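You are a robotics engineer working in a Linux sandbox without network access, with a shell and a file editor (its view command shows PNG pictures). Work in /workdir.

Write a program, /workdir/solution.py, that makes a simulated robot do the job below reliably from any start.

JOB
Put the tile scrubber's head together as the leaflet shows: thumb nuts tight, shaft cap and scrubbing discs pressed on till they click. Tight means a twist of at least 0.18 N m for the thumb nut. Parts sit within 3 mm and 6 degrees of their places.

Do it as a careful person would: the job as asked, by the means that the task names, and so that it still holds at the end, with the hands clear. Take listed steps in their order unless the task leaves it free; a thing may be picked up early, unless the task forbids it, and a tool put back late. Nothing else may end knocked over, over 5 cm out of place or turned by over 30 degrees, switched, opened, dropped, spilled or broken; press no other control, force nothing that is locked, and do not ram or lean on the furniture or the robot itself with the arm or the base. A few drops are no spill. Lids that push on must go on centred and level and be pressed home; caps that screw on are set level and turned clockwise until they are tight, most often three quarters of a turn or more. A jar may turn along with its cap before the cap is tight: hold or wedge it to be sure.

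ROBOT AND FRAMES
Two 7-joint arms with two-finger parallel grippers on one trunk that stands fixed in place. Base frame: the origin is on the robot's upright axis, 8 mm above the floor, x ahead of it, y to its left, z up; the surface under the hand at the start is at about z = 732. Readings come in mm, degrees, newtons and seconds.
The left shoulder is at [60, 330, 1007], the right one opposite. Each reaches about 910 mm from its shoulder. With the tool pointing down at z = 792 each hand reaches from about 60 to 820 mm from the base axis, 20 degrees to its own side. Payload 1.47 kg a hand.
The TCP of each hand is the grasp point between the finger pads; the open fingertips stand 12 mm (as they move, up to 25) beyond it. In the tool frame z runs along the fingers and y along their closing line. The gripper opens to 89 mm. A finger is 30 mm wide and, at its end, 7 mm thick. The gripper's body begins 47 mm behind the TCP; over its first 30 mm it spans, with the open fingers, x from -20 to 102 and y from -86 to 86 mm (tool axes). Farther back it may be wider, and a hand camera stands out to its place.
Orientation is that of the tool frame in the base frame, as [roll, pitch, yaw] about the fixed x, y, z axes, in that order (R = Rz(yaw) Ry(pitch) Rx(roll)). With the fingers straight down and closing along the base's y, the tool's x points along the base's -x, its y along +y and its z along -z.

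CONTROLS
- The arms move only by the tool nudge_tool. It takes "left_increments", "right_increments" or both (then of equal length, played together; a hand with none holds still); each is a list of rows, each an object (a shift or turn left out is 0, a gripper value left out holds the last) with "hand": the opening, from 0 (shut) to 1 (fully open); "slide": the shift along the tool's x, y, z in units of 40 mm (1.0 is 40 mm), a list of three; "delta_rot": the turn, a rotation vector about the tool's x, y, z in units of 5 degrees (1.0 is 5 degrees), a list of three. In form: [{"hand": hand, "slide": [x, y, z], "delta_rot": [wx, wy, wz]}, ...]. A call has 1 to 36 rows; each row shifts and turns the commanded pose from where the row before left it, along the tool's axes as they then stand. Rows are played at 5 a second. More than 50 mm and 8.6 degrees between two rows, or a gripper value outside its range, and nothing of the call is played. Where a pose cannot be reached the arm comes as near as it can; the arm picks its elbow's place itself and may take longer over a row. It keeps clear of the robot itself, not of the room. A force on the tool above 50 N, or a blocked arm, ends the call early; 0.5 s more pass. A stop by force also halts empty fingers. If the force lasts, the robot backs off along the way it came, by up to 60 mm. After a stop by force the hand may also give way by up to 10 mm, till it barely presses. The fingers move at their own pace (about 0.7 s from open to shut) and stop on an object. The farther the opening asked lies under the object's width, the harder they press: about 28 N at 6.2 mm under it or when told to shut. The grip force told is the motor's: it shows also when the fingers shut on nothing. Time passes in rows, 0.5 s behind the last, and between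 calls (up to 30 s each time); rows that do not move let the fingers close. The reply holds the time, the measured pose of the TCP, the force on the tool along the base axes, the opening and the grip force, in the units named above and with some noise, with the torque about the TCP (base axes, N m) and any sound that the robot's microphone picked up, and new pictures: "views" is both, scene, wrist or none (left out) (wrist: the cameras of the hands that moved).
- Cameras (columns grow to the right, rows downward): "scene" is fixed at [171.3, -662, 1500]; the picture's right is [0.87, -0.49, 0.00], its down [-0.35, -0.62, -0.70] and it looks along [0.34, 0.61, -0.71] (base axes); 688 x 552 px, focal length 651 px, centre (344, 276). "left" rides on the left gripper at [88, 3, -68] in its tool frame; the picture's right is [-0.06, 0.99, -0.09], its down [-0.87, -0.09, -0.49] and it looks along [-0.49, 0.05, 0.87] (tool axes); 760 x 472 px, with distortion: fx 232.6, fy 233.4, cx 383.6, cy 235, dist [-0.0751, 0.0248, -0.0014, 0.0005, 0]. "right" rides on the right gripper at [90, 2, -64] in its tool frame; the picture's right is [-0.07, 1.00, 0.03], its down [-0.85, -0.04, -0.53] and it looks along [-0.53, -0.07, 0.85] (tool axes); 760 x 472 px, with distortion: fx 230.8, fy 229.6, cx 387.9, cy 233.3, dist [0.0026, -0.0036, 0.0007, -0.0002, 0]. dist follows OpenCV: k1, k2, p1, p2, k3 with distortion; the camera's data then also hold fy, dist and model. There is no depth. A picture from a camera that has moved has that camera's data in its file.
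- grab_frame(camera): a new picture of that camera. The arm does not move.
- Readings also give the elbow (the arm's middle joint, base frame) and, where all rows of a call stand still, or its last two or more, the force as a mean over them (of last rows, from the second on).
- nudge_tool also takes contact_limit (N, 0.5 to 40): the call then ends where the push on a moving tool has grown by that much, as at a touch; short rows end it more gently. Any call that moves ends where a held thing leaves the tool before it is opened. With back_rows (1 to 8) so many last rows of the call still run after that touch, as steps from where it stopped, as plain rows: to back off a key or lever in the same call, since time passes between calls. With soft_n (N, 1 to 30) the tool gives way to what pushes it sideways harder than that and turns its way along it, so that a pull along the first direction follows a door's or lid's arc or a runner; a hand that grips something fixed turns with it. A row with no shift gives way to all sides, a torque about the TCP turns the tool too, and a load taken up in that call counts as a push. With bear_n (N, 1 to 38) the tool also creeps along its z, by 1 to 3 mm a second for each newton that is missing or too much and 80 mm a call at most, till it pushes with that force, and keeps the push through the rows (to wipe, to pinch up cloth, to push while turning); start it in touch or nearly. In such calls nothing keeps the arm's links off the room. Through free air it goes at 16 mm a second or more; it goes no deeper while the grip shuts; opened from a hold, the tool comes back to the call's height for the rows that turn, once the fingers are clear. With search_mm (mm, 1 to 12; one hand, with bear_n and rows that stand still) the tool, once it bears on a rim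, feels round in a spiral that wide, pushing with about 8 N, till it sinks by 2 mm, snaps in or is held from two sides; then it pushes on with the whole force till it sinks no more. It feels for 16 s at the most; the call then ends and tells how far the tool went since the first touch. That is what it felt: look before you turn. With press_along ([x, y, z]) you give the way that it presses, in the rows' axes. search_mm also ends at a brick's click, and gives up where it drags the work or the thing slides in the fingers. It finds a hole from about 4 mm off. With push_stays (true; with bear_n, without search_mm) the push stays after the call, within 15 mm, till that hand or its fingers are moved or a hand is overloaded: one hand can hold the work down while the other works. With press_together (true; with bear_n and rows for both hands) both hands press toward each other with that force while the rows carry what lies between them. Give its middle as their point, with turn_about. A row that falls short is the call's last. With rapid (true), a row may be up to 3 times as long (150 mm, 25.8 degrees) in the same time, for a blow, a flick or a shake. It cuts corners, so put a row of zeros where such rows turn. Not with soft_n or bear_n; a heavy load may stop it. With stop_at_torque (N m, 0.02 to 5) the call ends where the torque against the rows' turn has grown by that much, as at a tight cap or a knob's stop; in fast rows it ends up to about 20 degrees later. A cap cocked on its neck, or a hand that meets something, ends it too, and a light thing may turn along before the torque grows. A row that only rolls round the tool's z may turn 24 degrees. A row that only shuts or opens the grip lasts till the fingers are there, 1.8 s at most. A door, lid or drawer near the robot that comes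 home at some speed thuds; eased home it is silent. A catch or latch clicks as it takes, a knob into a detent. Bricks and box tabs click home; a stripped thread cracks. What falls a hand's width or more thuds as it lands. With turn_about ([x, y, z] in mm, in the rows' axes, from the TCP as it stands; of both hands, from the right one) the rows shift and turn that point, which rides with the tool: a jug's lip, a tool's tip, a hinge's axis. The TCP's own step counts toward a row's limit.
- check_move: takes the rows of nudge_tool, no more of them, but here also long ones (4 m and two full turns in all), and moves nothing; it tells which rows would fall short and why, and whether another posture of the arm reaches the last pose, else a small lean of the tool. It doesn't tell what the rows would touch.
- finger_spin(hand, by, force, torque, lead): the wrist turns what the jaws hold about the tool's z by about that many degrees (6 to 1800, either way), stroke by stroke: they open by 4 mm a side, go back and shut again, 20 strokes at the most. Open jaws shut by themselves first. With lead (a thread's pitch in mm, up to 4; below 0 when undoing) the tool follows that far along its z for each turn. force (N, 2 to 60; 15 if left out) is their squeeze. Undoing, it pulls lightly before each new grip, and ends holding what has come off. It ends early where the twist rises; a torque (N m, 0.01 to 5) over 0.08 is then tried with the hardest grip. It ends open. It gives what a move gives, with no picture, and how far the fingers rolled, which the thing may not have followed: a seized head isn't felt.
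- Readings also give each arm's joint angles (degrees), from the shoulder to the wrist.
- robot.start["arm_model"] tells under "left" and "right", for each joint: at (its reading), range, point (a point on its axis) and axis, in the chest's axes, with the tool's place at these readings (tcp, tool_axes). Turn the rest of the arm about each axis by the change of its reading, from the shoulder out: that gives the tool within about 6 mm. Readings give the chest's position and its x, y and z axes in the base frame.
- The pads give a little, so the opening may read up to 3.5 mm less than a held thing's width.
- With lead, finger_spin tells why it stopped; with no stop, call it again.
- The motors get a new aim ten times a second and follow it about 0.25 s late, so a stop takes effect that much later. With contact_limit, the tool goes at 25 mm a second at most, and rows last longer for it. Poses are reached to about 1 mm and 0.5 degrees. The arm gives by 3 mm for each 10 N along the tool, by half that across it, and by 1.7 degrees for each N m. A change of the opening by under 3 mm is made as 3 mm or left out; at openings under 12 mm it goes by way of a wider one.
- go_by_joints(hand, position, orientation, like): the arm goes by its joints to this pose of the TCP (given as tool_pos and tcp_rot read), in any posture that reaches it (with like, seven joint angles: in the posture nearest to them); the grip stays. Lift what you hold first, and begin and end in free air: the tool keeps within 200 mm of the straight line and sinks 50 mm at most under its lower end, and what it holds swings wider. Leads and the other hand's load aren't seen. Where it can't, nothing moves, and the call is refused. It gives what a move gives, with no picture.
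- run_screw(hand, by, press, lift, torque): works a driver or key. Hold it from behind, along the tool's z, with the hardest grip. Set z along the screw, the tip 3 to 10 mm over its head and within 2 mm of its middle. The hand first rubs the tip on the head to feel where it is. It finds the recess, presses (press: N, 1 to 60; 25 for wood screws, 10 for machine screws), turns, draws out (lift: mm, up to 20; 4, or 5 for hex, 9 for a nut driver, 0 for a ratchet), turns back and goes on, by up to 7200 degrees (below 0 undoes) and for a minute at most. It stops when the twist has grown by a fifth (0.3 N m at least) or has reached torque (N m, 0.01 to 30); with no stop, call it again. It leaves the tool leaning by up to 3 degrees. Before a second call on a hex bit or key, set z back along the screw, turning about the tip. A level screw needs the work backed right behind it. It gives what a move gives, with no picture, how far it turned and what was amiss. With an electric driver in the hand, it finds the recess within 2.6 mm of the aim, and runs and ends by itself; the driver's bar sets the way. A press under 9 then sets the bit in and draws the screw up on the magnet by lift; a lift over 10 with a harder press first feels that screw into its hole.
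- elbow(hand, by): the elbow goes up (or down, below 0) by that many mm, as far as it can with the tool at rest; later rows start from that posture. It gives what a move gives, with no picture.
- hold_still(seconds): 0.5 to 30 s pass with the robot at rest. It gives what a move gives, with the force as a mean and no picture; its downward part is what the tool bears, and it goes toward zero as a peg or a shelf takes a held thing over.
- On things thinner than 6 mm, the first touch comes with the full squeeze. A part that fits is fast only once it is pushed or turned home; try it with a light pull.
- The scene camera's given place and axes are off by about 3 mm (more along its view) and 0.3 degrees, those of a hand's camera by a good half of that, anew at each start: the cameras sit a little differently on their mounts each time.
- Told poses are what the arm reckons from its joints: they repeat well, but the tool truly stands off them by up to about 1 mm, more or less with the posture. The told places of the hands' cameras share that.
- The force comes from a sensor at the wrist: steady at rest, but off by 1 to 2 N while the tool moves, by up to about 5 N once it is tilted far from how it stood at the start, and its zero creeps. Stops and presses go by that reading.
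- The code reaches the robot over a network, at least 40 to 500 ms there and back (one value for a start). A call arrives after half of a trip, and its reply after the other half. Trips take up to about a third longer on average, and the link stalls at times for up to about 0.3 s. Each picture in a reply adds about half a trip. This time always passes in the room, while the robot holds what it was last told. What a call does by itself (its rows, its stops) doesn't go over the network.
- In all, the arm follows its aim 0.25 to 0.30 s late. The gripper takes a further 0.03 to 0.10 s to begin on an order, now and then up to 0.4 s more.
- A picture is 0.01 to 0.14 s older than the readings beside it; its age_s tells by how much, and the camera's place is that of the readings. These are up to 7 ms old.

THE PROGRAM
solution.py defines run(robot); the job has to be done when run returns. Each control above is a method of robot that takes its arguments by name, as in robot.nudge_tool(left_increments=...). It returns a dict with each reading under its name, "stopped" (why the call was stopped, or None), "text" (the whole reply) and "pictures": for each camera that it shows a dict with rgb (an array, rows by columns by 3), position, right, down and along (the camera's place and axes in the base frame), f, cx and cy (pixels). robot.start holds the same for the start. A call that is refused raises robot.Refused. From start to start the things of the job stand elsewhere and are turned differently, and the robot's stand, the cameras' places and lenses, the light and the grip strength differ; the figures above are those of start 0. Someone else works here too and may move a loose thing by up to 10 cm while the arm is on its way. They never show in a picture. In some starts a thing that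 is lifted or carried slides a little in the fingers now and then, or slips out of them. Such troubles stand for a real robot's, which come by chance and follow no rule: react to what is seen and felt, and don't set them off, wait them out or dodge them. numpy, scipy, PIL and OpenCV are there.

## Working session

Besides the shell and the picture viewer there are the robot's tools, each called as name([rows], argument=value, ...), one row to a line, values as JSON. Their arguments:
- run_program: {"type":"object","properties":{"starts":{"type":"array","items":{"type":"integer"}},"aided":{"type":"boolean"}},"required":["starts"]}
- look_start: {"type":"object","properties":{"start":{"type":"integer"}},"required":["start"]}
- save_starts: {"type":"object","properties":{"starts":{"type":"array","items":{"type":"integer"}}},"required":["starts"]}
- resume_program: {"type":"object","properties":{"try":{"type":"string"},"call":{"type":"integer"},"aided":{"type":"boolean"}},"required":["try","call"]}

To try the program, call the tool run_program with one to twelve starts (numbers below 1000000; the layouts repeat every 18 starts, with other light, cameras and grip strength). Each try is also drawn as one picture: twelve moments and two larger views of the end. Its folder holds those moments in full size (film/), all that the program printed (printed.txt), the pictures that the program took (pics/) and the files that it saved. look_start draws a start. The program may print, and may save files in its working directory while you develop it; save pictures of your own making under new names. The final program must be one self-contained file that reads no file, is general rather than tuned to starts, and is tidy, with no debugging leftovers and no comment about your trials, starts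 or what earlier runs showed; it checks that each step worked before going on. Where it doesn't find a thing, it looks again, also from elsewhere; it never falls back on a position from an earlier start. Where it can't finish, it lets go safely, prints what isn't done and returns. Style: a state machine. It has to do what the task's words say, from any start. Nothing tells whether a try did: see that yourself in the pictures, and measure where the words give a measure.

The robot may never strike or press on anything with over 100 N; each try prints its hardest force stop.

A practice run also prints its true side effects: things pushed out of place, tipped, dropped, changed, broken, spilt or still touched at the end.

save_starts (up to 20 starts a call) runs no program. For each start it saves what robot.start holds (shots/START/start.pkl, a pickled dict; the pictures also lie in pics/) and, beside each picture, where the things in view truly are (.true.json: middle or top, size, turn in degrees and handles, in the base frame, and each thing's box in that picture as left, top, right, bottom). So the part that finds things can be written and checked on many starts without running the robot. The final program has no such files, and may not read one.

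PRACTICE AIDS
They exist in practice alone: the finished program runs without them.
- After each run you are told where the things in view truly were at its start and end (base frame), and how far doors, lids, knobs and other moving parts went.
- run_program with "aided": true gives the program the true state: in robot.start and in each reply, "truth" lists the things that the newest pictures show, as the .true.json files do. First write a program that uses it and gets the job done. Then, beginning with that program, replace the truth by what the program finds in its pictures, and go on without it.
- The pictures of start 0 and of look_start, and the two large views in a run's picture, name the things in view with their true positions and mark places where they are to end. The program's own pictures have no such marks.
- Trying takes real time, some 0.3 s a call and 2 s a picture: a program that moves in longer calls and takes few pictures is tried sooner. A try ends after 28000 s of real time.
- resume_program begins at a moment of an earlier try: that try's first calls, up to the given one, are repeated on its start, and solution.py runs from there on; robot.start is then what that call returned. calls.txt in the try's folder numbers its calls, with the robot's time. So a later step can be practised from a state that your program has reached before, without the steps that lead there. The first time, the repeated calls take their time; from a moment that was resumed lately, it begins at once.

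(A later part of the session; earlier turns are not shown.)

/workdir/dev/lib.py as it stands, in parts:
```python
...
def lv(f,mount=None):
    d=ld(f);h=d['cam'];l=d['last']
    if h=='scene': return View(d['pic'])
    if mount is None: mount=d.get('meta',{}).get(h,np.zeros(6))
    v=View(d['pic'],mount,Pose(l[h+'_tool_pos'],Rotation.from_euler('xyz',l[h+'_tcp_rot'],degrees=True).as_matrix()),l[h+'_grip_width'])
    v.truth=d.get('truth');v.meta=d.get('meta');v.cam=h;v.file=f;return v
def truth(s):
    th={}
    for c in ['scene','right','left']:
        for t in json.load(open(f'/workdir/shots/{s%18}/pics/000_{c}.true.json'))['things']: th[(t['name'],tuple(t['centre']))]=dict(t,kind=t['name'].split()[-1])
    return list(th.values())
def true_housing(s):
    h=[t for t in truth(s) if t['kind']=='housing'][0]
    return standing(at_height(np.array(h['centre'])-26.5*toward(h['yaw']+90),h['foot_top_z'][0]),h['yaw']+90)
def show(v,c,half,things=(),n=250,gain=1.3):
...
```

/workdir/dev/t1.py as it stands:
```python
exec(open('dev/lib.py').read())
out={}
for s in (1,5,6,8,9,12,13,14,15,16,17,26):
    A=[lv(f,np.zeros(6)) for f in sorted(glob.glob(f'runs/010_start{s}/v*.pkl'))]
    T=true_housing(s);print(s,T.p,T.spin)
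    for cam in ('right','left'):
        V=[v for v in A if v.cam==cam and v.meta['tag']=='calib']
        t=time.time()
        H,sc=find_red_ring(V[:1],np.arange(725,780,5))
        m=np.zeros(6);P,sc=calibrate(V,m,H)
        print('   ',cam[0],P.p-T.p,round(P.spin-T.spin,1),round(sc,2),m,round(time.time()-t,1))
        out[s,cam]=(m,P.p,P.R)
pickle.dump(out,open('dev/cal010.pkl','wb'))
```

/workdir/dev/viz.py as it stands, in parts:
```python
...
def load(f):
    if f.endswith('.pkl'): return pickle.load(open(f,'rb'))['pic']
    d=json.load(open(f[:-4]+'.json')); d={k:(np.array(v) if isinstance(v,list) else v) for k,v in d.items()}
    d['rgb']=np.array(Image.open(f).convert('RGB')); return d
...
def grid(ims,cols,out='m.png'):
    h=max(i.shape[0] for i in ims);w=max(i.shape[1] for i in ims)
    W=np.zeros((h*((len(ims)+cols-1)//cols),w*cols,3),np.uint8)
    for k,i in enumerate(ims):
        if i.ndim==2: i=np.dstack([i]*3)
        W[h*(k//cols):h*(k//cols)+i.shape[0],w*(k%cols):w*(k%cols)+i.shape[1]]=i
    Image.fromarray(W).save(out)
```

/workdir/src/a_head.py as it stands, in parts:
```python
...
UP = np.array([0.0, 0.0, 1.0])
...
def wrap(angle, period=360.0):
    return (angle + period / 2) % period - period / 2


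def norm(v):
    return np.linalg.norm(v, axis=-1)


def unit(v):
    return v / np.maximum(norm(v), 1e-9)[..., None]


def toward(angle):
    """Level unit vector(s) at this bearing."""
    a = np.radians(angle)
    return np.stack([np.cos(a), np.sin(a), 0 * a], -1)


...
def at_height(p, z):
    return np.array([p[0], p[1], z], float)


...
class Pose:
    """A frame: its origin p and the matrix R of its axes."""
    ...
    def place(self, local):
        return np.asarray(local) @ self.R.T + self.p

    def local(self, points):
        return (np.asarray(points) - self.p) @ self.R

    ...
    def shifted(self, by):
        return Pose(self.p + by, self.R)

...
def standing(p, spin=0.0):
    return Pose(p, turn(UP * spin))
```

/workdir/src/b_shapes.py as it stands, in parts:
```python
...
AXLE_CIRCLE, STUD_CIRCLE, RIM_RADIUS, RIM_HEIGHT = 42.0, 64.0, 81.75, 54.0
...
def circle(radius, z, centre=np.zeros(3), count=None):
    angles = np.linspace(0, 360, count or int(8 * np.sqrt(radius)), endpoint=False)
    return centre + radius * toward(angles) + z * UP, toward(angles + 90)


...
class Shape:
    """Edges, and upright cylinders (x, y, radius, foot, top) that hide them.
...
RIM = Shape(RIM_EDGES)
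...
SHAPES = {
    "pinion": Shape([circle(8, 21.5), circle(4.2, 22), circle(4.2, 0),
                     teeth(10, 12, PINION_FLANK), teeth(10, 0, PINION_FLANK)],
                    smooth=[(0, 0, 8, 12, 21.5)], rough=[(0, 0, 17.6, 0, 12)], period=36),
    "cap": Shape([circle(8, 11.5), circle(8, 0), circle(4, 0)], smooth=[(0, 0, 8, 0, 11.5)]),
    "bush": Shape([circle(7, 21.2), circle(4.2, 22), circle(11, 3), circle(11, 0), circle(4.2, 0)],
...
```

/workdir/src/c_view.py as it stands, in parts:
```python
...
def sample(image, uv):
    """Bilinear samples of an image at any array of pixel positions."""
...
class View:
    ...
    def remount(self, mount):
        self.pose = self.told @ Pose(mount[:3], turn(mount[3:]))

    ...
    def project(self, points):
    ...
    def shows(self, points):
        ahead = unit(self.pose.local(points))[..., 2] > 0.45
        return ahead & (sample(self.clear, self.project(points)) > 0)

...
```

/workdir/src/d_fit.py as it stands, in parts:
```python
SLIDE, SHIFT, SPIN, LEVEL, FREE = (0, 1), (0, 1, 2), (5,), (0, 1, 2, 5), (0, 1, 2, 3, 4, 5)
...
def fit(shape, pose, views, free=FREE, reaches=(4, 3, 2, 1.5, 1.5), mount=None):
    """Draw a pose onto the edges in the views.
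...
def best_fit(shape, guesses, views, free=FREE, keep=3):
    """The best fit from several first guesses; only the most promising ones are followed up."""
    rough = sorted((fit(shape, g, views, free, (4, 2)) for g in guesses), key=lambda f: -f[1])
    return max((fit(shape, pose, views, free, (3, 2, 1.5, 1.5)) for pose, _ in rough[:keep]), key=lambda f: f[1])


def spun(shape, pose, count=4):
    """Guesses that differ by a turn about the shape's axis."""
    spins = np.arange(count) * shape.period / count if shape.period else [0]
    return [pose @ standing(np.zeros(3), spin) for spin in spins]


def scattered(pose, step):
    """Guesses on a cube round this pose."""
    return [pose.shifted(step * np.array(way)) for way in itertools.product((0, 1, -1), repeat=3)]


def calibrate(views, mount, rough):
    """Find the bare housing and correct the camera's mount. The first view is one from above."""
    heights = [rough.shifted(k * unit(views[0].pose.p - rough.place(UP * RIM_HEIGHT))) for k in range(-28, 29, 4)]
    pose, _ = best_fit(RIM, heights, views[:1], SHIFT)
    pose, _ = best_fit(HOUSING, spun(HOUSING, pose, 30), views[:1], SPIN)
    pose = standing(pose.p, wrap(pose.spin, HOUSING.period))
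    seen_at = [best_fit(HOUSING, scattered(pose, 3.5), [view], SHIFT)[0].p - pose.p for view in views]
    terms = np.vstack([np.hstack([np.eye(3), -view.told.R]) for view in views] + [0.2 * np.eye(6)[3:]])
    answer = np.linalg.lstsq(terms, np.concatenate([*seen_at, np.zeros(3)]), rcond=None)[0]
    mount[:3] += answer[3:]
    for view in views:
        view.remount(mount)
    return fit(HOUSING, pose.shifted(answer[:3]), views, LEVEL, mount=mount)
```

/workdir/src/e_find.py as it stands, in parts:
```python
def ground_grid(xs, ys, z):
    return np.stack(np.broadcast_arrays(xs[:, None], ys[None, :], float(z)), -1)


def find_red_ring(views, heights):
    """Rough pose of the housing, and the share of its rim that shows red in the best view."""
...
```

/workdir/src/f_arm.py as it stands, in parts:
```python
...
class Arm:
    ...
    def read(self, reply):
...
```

```bash
cd /workdir && cat > dev/t2.py <<'E'
exec(open('dev/lib.py').read())
ims=[]
for s,cam in ((9,'right'),(14,'right'),(15,'left'),(17,'left')):
    A=[lv(f,np.zeros(6)) for f in sorted(glob.glob(f'runs/010_start{s}/v*.pkl'))]
    T=true_housing(s)
    V=[v for v in A if v.cam==cam and v.meta['tag']=='calib']
    H,sc=find_red_ring(V[:1],np.arange(725,780,5));print(s,H.p-T.p,sc)
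    for k in range(-12,29,4):
        P,q=fit(RIM,H.shifted(k*UP),V[:1],SHIFT,(4,2));print('  ',k,round(P.p[2]-T.p[2],1),round(q,2),end=';')
    print(fit(RIM,T,V[:1],SHIFT)[1])
    ims.append(show(V[0],T.place([0,0,50]),110,[(RIM,H)],n=380,gain=1.1))
viz.grid(ims,4)
E
python3 dev/t2.py
```

```text
9 [  2.46  -1.61 -11.  ] 0.9613636
   -12 -24.7 0.52;   -8 -19.4 0.59;   -4 -17.6 0.36;   0 -9.2 0.36;   4 -4.8 0.51;   8 0.0 0.94;   12 0.0 0.94;   16 3.9 0.5;   20 9.0 0.53;   24 9.0 0.52;   28 15.1 0.23;0.9414030065106586
14 [  1.5    0.54 -15.  ] 0.9363636
   -12 -25.8 0.43;   -8 -23.5 0.52;   -4 -18.5 0.47;   0 -18.1 0.48;   4 -7.3 0.53;   8 -6.8 0.53;   12 -2.6 0.95;   16 -2.5 0.78;   20 6.3 0.56;   24 6.3 0.55;   28 9.6 0.28;0.9476923031452704
15 [-0.52  2.08 -5.  ] 0.8340909
   -12 -17.5 0.45;   -8 -12.4 0.45;   -4 -12.1 0.44;   0 -1.9 0.51;   4 -1.6 0.51;   8 3.0 0.95;   12 3.1 0.87;   16 12.3 0.51;   20 12.3 0.52;   24 12.7 0.37;   28 21.9 0.14;0.9539868020231321
17 [  0.48   0.08 -16.  ] 0.9795454
   -12 -29.1 0.47;   -8 -23.8 0.59;   -4 -18.9 0.44;   0 -18.0 0.43;   4 -9.1 0.52;   8 -8.6 0.52;   12 -3.9 0.95;   16 -3.9 0.95;   20 5.9 0.56;   24 5.9 0.56;   28 10.2 0.27;0.943987908033842
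```

View /workdir/m.png

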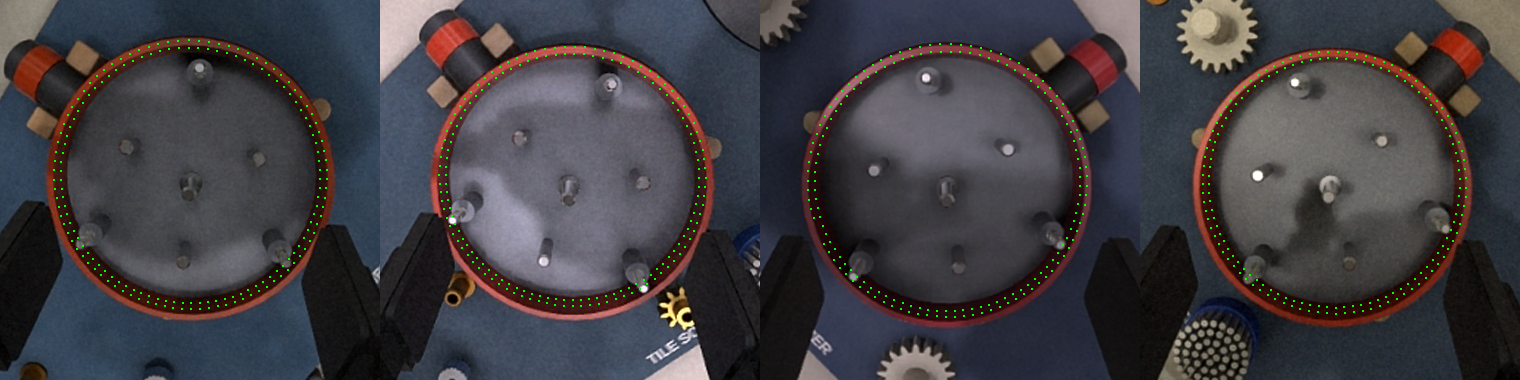

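```bash
cd /workdir && python3 - <<'E'
s=open('src/d_fit.py').read()
s=s.replace('''def scattered(pose, step):
    """Guesses on a cube round this pose."""
    return [pose.shifted(step * np.array(way)) for way in itertools.product((0, 1, -1), repeat=3)]
''','''def scattered(pose, step, heights=(0,)):
    """Guesses a step aside from this pose, at each of these heights over it."""
    return [pose.shifted(way) for way in itertools.product((0, step, -step), (0, step, -step), heights)]
''')
s=s.replace('''    heights = [rough.shifted(k * unit(views[0].pose.p - rough.place(UP * RIM_HEIGHT))) for k in range(-28, 29, 4)]
    pose, _ = best_fit(RIM, heights, views[:1], SHIFT)
''','''    pose, _ = best_fit(RIM, scattered(rough, 2.5, range(-20, 33, 4)), views[:1], SHIFT)
''').replace('scattered(pose, 3.5)','scattered(pose, 3.5, (0, 3.5, -3.5))')
open('src/d_fit.py','w').write(s)
E
python3 dev/t1.py
```

```text
1 [504.56 -31.85 757.  ] 4.0
    r [-0.    0.02  0.2 ] 0.3 0.66 [ 0.93 -1.26 -1.09  0.01  0.06 -0.14] 1.3
    l [-0.29  0.06  0.07] 0.3 0.61 [-0.26 -1.57 -4.35 -0.11  0.   -0.12] 1.3
5 [541.56  39.15 761.  ] 4.0
    r [-0.44  0.36 -0.31] 0.0 0.6 [ 0.07 -0.53 -0.66 -0.02 -0.12  0.  ] 1.3
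    l [0.62 0.16 0.56] 0.0 0.67 [ 1.95 -1.94  1.12 -0.02  0.02 -0.06] 1.3
6 [553.54   5.39 745.  ] -3.0000000000000004
    r [ 0.62  0.23 -0.66] -0.1 0.75 [ 0.43 -1.77  1.07 -0.08  0.14 -0.14] 1.2
    l [ 0.48  1.03 -0.31] 0.1 0.7 [ 0.61  0.19  0.45 -0.32 -0.   -0.11] 1.4
8 [621.54  36.61 749.  ] 3.0000000000000004
    r [-0.44 -0.38  0.45] -0.2 0.73 [ 0.91 -1.66  3.22 -0.03  0.26 -0.15] 1.3
    l [-0.56 -0.38 -0.02] -0.4 0.73 [ 1.17  0.54 -0.3  -0.08 -0.01  0.14] 1.3
9 [483.54 -50.39 756.  ] 3.0000000000000004
    r [-0.5  -0.49 -0.52] -0.3 0.73 [ 0.77  0.79  0.78 -0.08  0.07 -0.08] 1.4
    l [-0.31 -0.01 -1.12] -0.3 0.65 [ 0.77 -1.48 -3.18  0.08  0.    0.07] 1.4
12 [492.56 -90.15 755.  ] -4.0
    r [ 0.18  0.18 -0.21] -0.1 0.62 [-0.88 -2.63 -1.61  0.07  0.06 -0.06] 1.2
    l [-0.38  0.18 -1.  ] -0.4 0.66 [ 0.21 -0.63  3.19  0.01  0.01 -0.09] 1.2
13 [611.56 105.15 743.  ] 4.0
    r [-0.27 -0.02 -0.3 ] -0.2 0.71 [ 0.11  1.29 -2.17 -0.11  0.11 -0.04] 1.2
    l [ 0.22 -1.35 -0.27] -0.4 0.66 [ 2.09 -1.21 -0.32 -0.1   0.    0.05] 1.3
14 [433.5   58.46 760.  ] -1.0
    r [0.69 0.26 0.84] -0.8 0.74 [ 0.06 -1.42 -3.53 -0.04  0.02  0.19] 1.3
    l [-1.04 -0.57 -0.29] -0.0 0.66 [ 1.86  0.38 -4.06 -0.16 -0.21  0.03] 1.2
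15 [468.52 -36.08 760.  ] -2.0
    r [-0.01  0.22  0.02] 0.2 0.65 [ 0.34  0.93 -0.53 -0.25  0.08 -0.1 ] 1.2
    l [-0.17  0.38  0.47] 0.3 0.7 [ 1.52 -2.01  2.49 -0.13  0.02 -0.16] 1.2
16 [ 576.65 -184.23  748.  ] -6.000000000000001
    r [-0.9   0.73  0.28] -0.1 0.72 [-0.52 -0.38  2.21 -0.07 -0.02 -0.17] 1.2
    l [-0.65  0.32  0.21] -0.2 0.72 [ 3.   -0.46 -0.93 -0.11  0.16 -0.03] 1.2
17 [ 464.52 -136.08  751.  ] -2.0
    r [ 0.21 -0.9  -0.41] 0.2 0.7 [-1.13 -0.21  3.15 -0.03  0.09 -0.02] 1.2
    l [ 1.13 -0.99 -1.19] 0.4 0.7 [ 1.69 -1.03 -2.77 -0.04 -0.04 -0.08] 1.3
26 [621.54  36.61 749.  ] 3.0000000000000004
    r [-0.75 -0.32 -0.21] 0.0 0.7 [-1.86 -2.56 -0.78 -0.21  0.06 -0.32] 1.3
    l [-0.19 -0.15  0.28] -0.1 0.67 [ 3.1  -0.08 -3.52 -0.04  0.12 -0.18] 1.3
```

```bash
cd /workdir && cat >> dev/lib.py <<'E'
def data010(s):
    cal=pickle.load(open('/workdir/dev/cal010.pkl','rb'))
    A=[]
    for f in sorted(glob.glob(f'/workdir/runs/010_start{s}/v*.pkl')):
        v=lv(f);v.remount(cal[s,v.cam][0]);A.append(v)
    return A,Pose(*cal[s,'right'][1:])
S010=(1,5,6,8,9,12,13,14,15,16,17,26)
E
cat > dev/t2.py <<'E'
exec(open('dev/lib.py').read())
ims=[]
for s in (8,14,9,17):
    A,H=data010(s);V=[v for v in A if v.meta['tag']=='survey']
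    G=H.place(ground_grid(np.arange(230,-270,-1.25),np.arange(480,-480,-1.25),0))
    best=np.full(G.shape[:2],1e9);im=np.zeros(G.shape,np.uint8)
    for v in V:
        d=np.where(v.shows(G),norm(G-v.pose.p),1e9);m=d<best;best[m]=d[m];im[m]=sample(v.rgb,v.project(G))[m]
    ims.append(im)
viz.grid(ims,2)
E
python3 dev/t2.py
```

```text
(no output)
```

View /workdir/m.png

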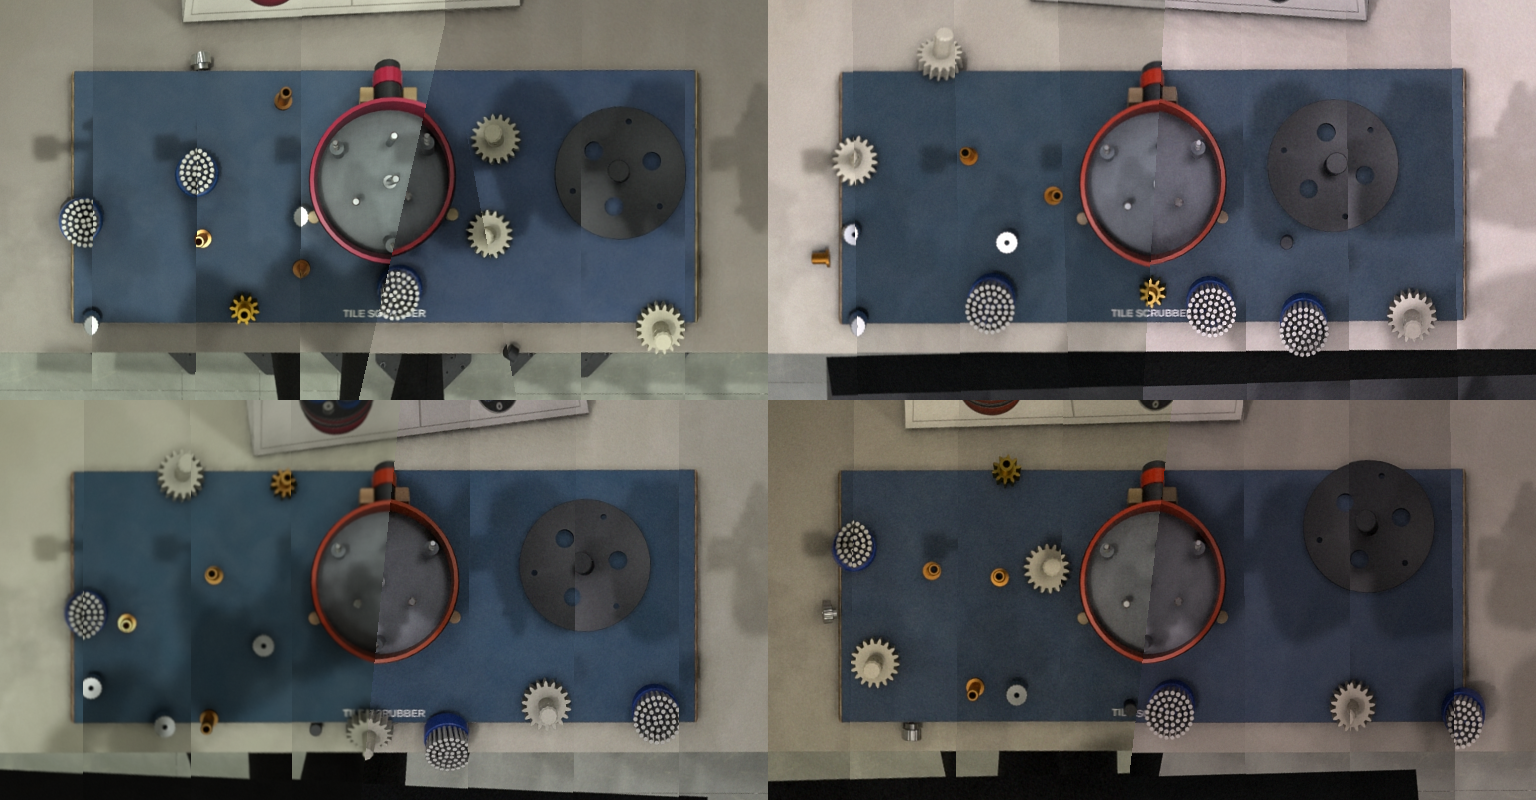

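```bash
cd /workdir && cat > dev/t2.py <<'E'
exec(open('dev/lib.py').read())
for s in range(18):
    H=true_housing(s)
    for t in truth(s):
        if t['kind'] not in SHAPES and t['kind']!='housing':
            if s==0: print(t)
            print(s,t['name'],H.local(t['centre']).round(),t['size'],round(wrap(t['yaw']-H.spin+90)),t['tilt'],end=' | ')
    P=np.array([H.local(t['centre']) for t in truth(s) if t['kind'] in SHAPES]);print('far',P[np.argmax(P[:,0])].round())
A,H=data010(8)
print([ (t['centre'],t['tilt']) for t in truth(8) if t['kind']=='cap'])
for v in A:
    for t in v.truth:
        if t['name'].endswith('cap'): print(t['centre'],end=' ')
E
python3 dev/t2.py; python3 -c "
import pickle;d=pickle.load(open('/workdir/shots/0/start.pkl','rb'));print([(j['range']) for j in d['arm_model']['right']['joints']] if 'joints' in d['arm_model']['right'] else d['arm_model']['right'])"
```

```text
far [129. 292.  11.]
far [ 86. 326.   8.]
far [113. 170.  15.]
far [131. 255.   8.]
far [ 73. 300.  11.]
far [160. 289.   4.]
far [ 63. 109.  17.]
far [141. 200.  11.]
far [155. 229.   1.]
far [133. 253.  17.]
far [127. 183.  16.]
far [134. 304.  11.]
far [ 98. 327.  17.]
far [127. 150.  11.]
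far [163. 265.  13.]
far [101. 338.  11.]
far [108. 321.   8.]
far [136. 182.  11.]
[([416.0, -132.0, 745.0], 90)]
[416.0, -132.0, 745.0] [416.0, -132.0, 745.0] [416.0, -132.0, 745.0] [416.0, -132.0, 745.0] [416.0, -132.0, 745.0] [416.0, -132.0, 745.0] [416.0, -132.0, 745.0] [416.0, -132.0, 745.0] [416.0, -132.0, 745.0] [416.0, -132.0, 745.0] [416.0, -132.0, 745.0] [416.0, -132.0, 745.0] [416.0, -132.0, 745.0] [416.0, -132.0, 745.0] [416.0, -132.0, 745.0] [416.0, -132.0, 745.0] [416.0, -132.0, 745.0] [416.0, -132.0, 745.0] [416.0, -132.0, 745.0] [416.0, -132.0, 745.0] [416.0, -132.0, 745.0] [416.0, -132.0, 745.0] [416.0, -132.0, 745.0] [416.0, -132.0, 745.0] [416.0, -132.0, 745.0] [416.0, -132.0, 745.0] [416.0, -132.0, 745.0] [416.0, -132.0, 745.0] [416.0, -132.0, 745.0] [416.0, -132.0, 745.0] [416.0, -132.0, 745.0] [416.0, -132.0, 745.0] [416.0, -132.0, 745.0] [416.0, -132.0, 745.0] [416.0, -132.0, 745.0] [416.0, -132.0, 745.0] {'at': [42.31, -12.55, -3.46, 112.26, -0.73, 80.27, -140.94], 'range': [[-175.0, 175.0], [-116.0, 118.0], [-175.0, 175.0], [-3.0, 181.0], [-175.0, 175.0], [-95.0, 178.0], [-175.0, 175.0]], 'point': [[60.0, -330.0, 0.0], [60.0, -330.0, 0.0], [12.9, -372.9, 286.0], [52.9, -340.8, 297.4], [325.8, -120.6, 315.9], [325.8, -120.6, 315.9], [384.8, -72.7, 218.9]], 'axis': [[0.0, 0.0, 1.0], [-0.6731, 0.7395, 0.0], [-0.1607, -0.1463, 0.9761], [-0.6283, 0.7778, 0.0131], [0.7653, 0.6211, -0.169], [-0.6301, 0.7765, 0.0005], [-0.0004, 0.0004, -1.0]], 'slides': [False, False, False, False, False, False, False], 'tcp': [384.7, -72.6, 69.1], 'tool_axes': [[-1.0, 0.0001, 0.0004], [0.0001, 1.0, 0.0004], [-0.0004, 0.0004, -1.0]]}
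```

```bash
cd /workdir && python3 -c "
import sys;sys.path.insert(0,'dev');import viz
viz.grid([viz.load(f'shots/{s}/pics/000_scene.png')['rgb'] for s in (9,8)],2)"
```

```text
(no output)
```

View /workdir/m.png

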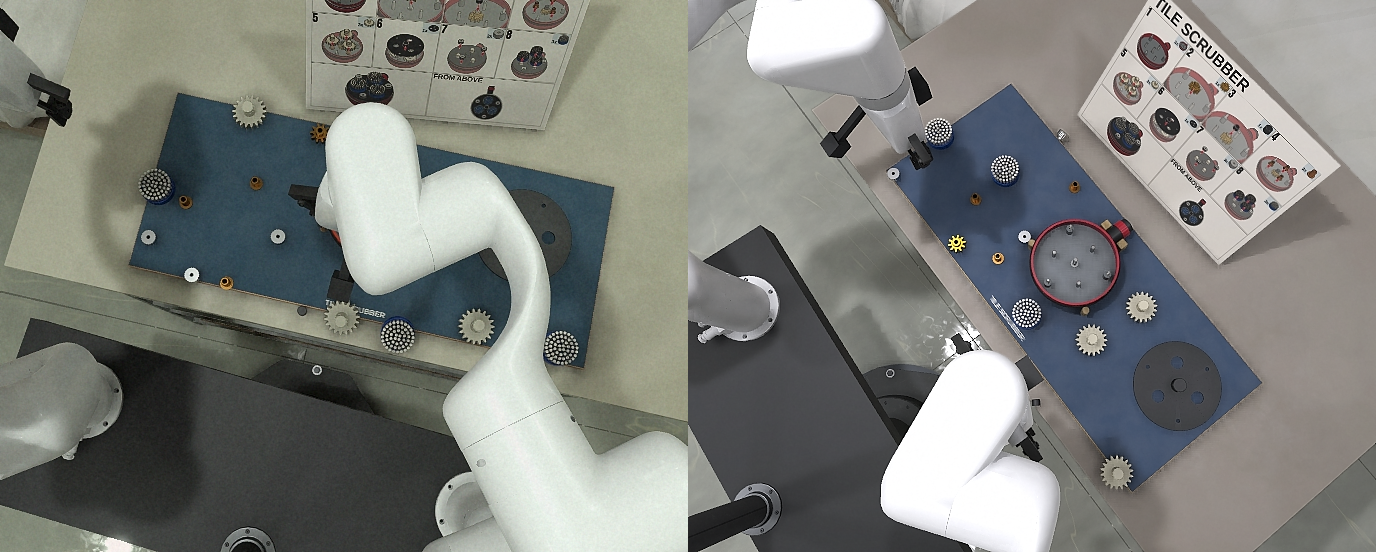

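```bash
cd /workdir && cat > dev/t2.py <<'E'
exec(open('dev/lib.py').read())
ims=[]
def line(a,b,n):
    a,b=np.array(a,float),np.array(b,float);return a+(b-a)*np.linspace(.02,.98,n)[:,None],np.tile(unit(b-a),(n,1))
for s in (6,9,16):
    A,H=data010(s);T=true_housing(s)
    V=[v for v in A if v.meta['tag']=='survey']
    for a,b in [((142,-380,0),(142,380,0)),((-172,-380,0),(-172,380,0)),((-170,388,0),(140,388,0)),((-170,-388,0),(140,-388,0))]:
        P,q=fit(Shape([line(a,b,60)]),T,V,SLIDE,(3,2,1.5));print(T.local(P.p)[:2],round(q,2),end=' ')
    print()
    tags=[v.meta['tag'] for v in A if v.meta['tag'][0]=='disc']
    for tg in sorted(set(tags))[:2]:
        V=[v for v in A if v.meta['tag']==tg]
        t=[t for t in truth(s) if tuple(t['centre'])==tg[1]][0]
        G=[g for p in scattered(standing(at_height(tg[1],H.p[2])),2) for g in spun(SHAPES['disc'],p)]
        P,q=best_fit(SHAPES['disc'],G,V);print(s,t['tilt'],P.p-tg[1],P.tilt,q)
        for v in V[:2]: ims+= [show(v,tg[1],42,[(SHAPES['disc'],P)],n=330)]
viz.grid(ims,4)
E
python3 dev/t2.py
```

```text
[1.12 0.01] 0.69 [ 0.12 -0.01] 0.64 [-0.01  1.31] 0.82 [-0.    0.67] 0.59 
6 0 [  4.79  -1.88 -14.99] 5.4358901363911585 0.07589926061547816
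6 20 [ -1.55   0.18 -12.75] 0.48067918134653426 0.22364322509309204
[-0.47  0.  ] 0.64 [-1.06 -0.  ] 0.45 [-0.   -0.27] 0.71 [-0.   -0.34] 0.79 
9 20 [ -2.16  -1.78 -12.75] 0.8157373126307085 0.2578802009737468
9 0 [ -0.44   0.13 -15.72] 0.5287587929028199 0.687703668371823
[-0.15  0.01] 0.81 [-2.08 -0.01] 0.84 [0.   0.54] 0.82 [0.   1.07] 0.89 
16 19 [ -2.2   -1.29 -12.82] 0.7296226268919819 0.23381977119890632
```

View /workdir/m.png

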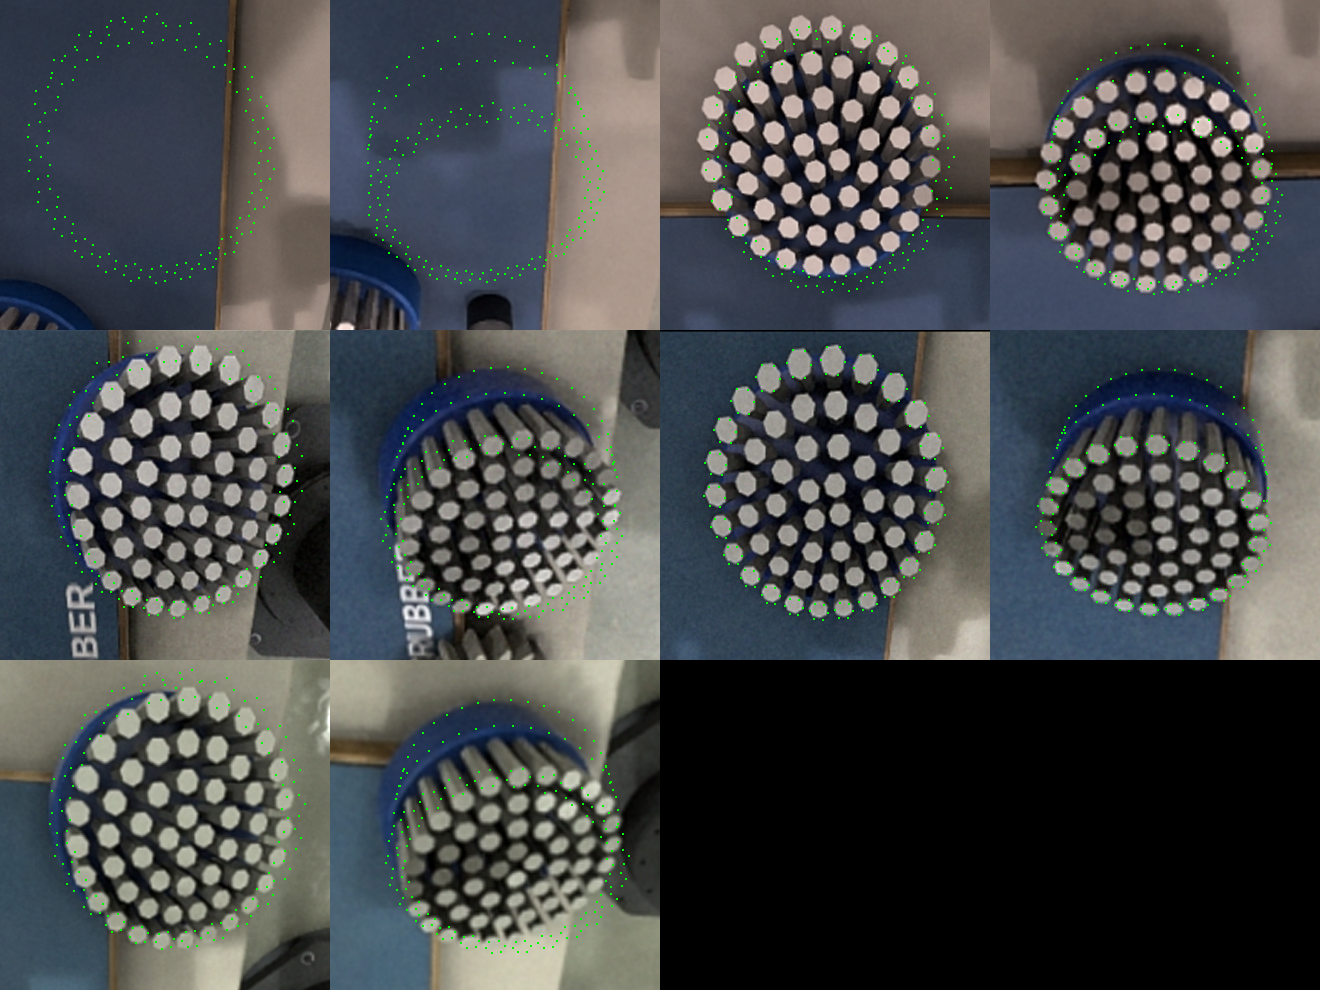

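```bash
cd /workdir && cat > dev/t2.py <<'E'
exec(open('dev/lib.py').read())
ims=[]
A,H=data010(6)
V=[v for v in A if v.meta['tag'] in('survey','calib')]
NECK=Shape([circle(20,45,np.array([x,0,0.])) for x in (95,118)]+[circle(8,20,91*toward(a)) for a in (120,240)]+[circle(12,20,np.array([105,y,0.])) for y in (-27,27)])
for v in (V[0],V[4],V[5],V[6],V[8],V[13]): ims.append(show(v,H.place([25,0,30]),135,[(NECK,H)],n=480))
viz.grid(ims,3)
A,H=data010(9)
tg=sorted(set(v.meta['tag'] for v in A if v.meta['tag'][0]=='disc'))[1];V=[v for v in A if v.meta['tag']==tg]
G=[g for p in scattered(standing(at_height(tg[1],H.p[2])),2) for g in spun(SHAPES['disc'],p)]
P,q=best_fit(SHAPES['disc'],G,V,LEVEL)
for r in (27,27.5,28,28.5): print(r,[round(fit(Shape([circle(r,z)],rough=[(0,0,26,z,31)]),P,V[1:],(),(1.5,))[1],2) for z in range(0,17)])
E
python3 dev/t2.py
```

```text
27 [0.48, 0.29, 0.17, 0.23, 0.29, 0.29, 0.3, 0.3, 0.31, 0.36, 0.42, 0.55, 0.65, 0.52, 0.46, 0.68, 0.68]
27.5 [0.69, 0.61, 0.37, 0.24, 0.26, 0.3, 0.33, 0.35, 0.33, 0.32, 0.34, 0.39, 0.56, 0.64, 0.52, 0.41, 0.61]
28 [0.47, 0.63, 0.62, 0.45, 0.34, 0.27, 0.33, 0.4, 0.36, 0.36, 0.32, 0.32, 0.44, 0.61, 0.79, 0.67, 0.49]
28.5 [0.19, 0.35, 0.52, 0.54, 0.43, 0.28, 0.28, 0.32, 0.37, 0.36, 0.36, 0.32, 0.32, 0.35, 0.49, 0.61, 0.52]
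```

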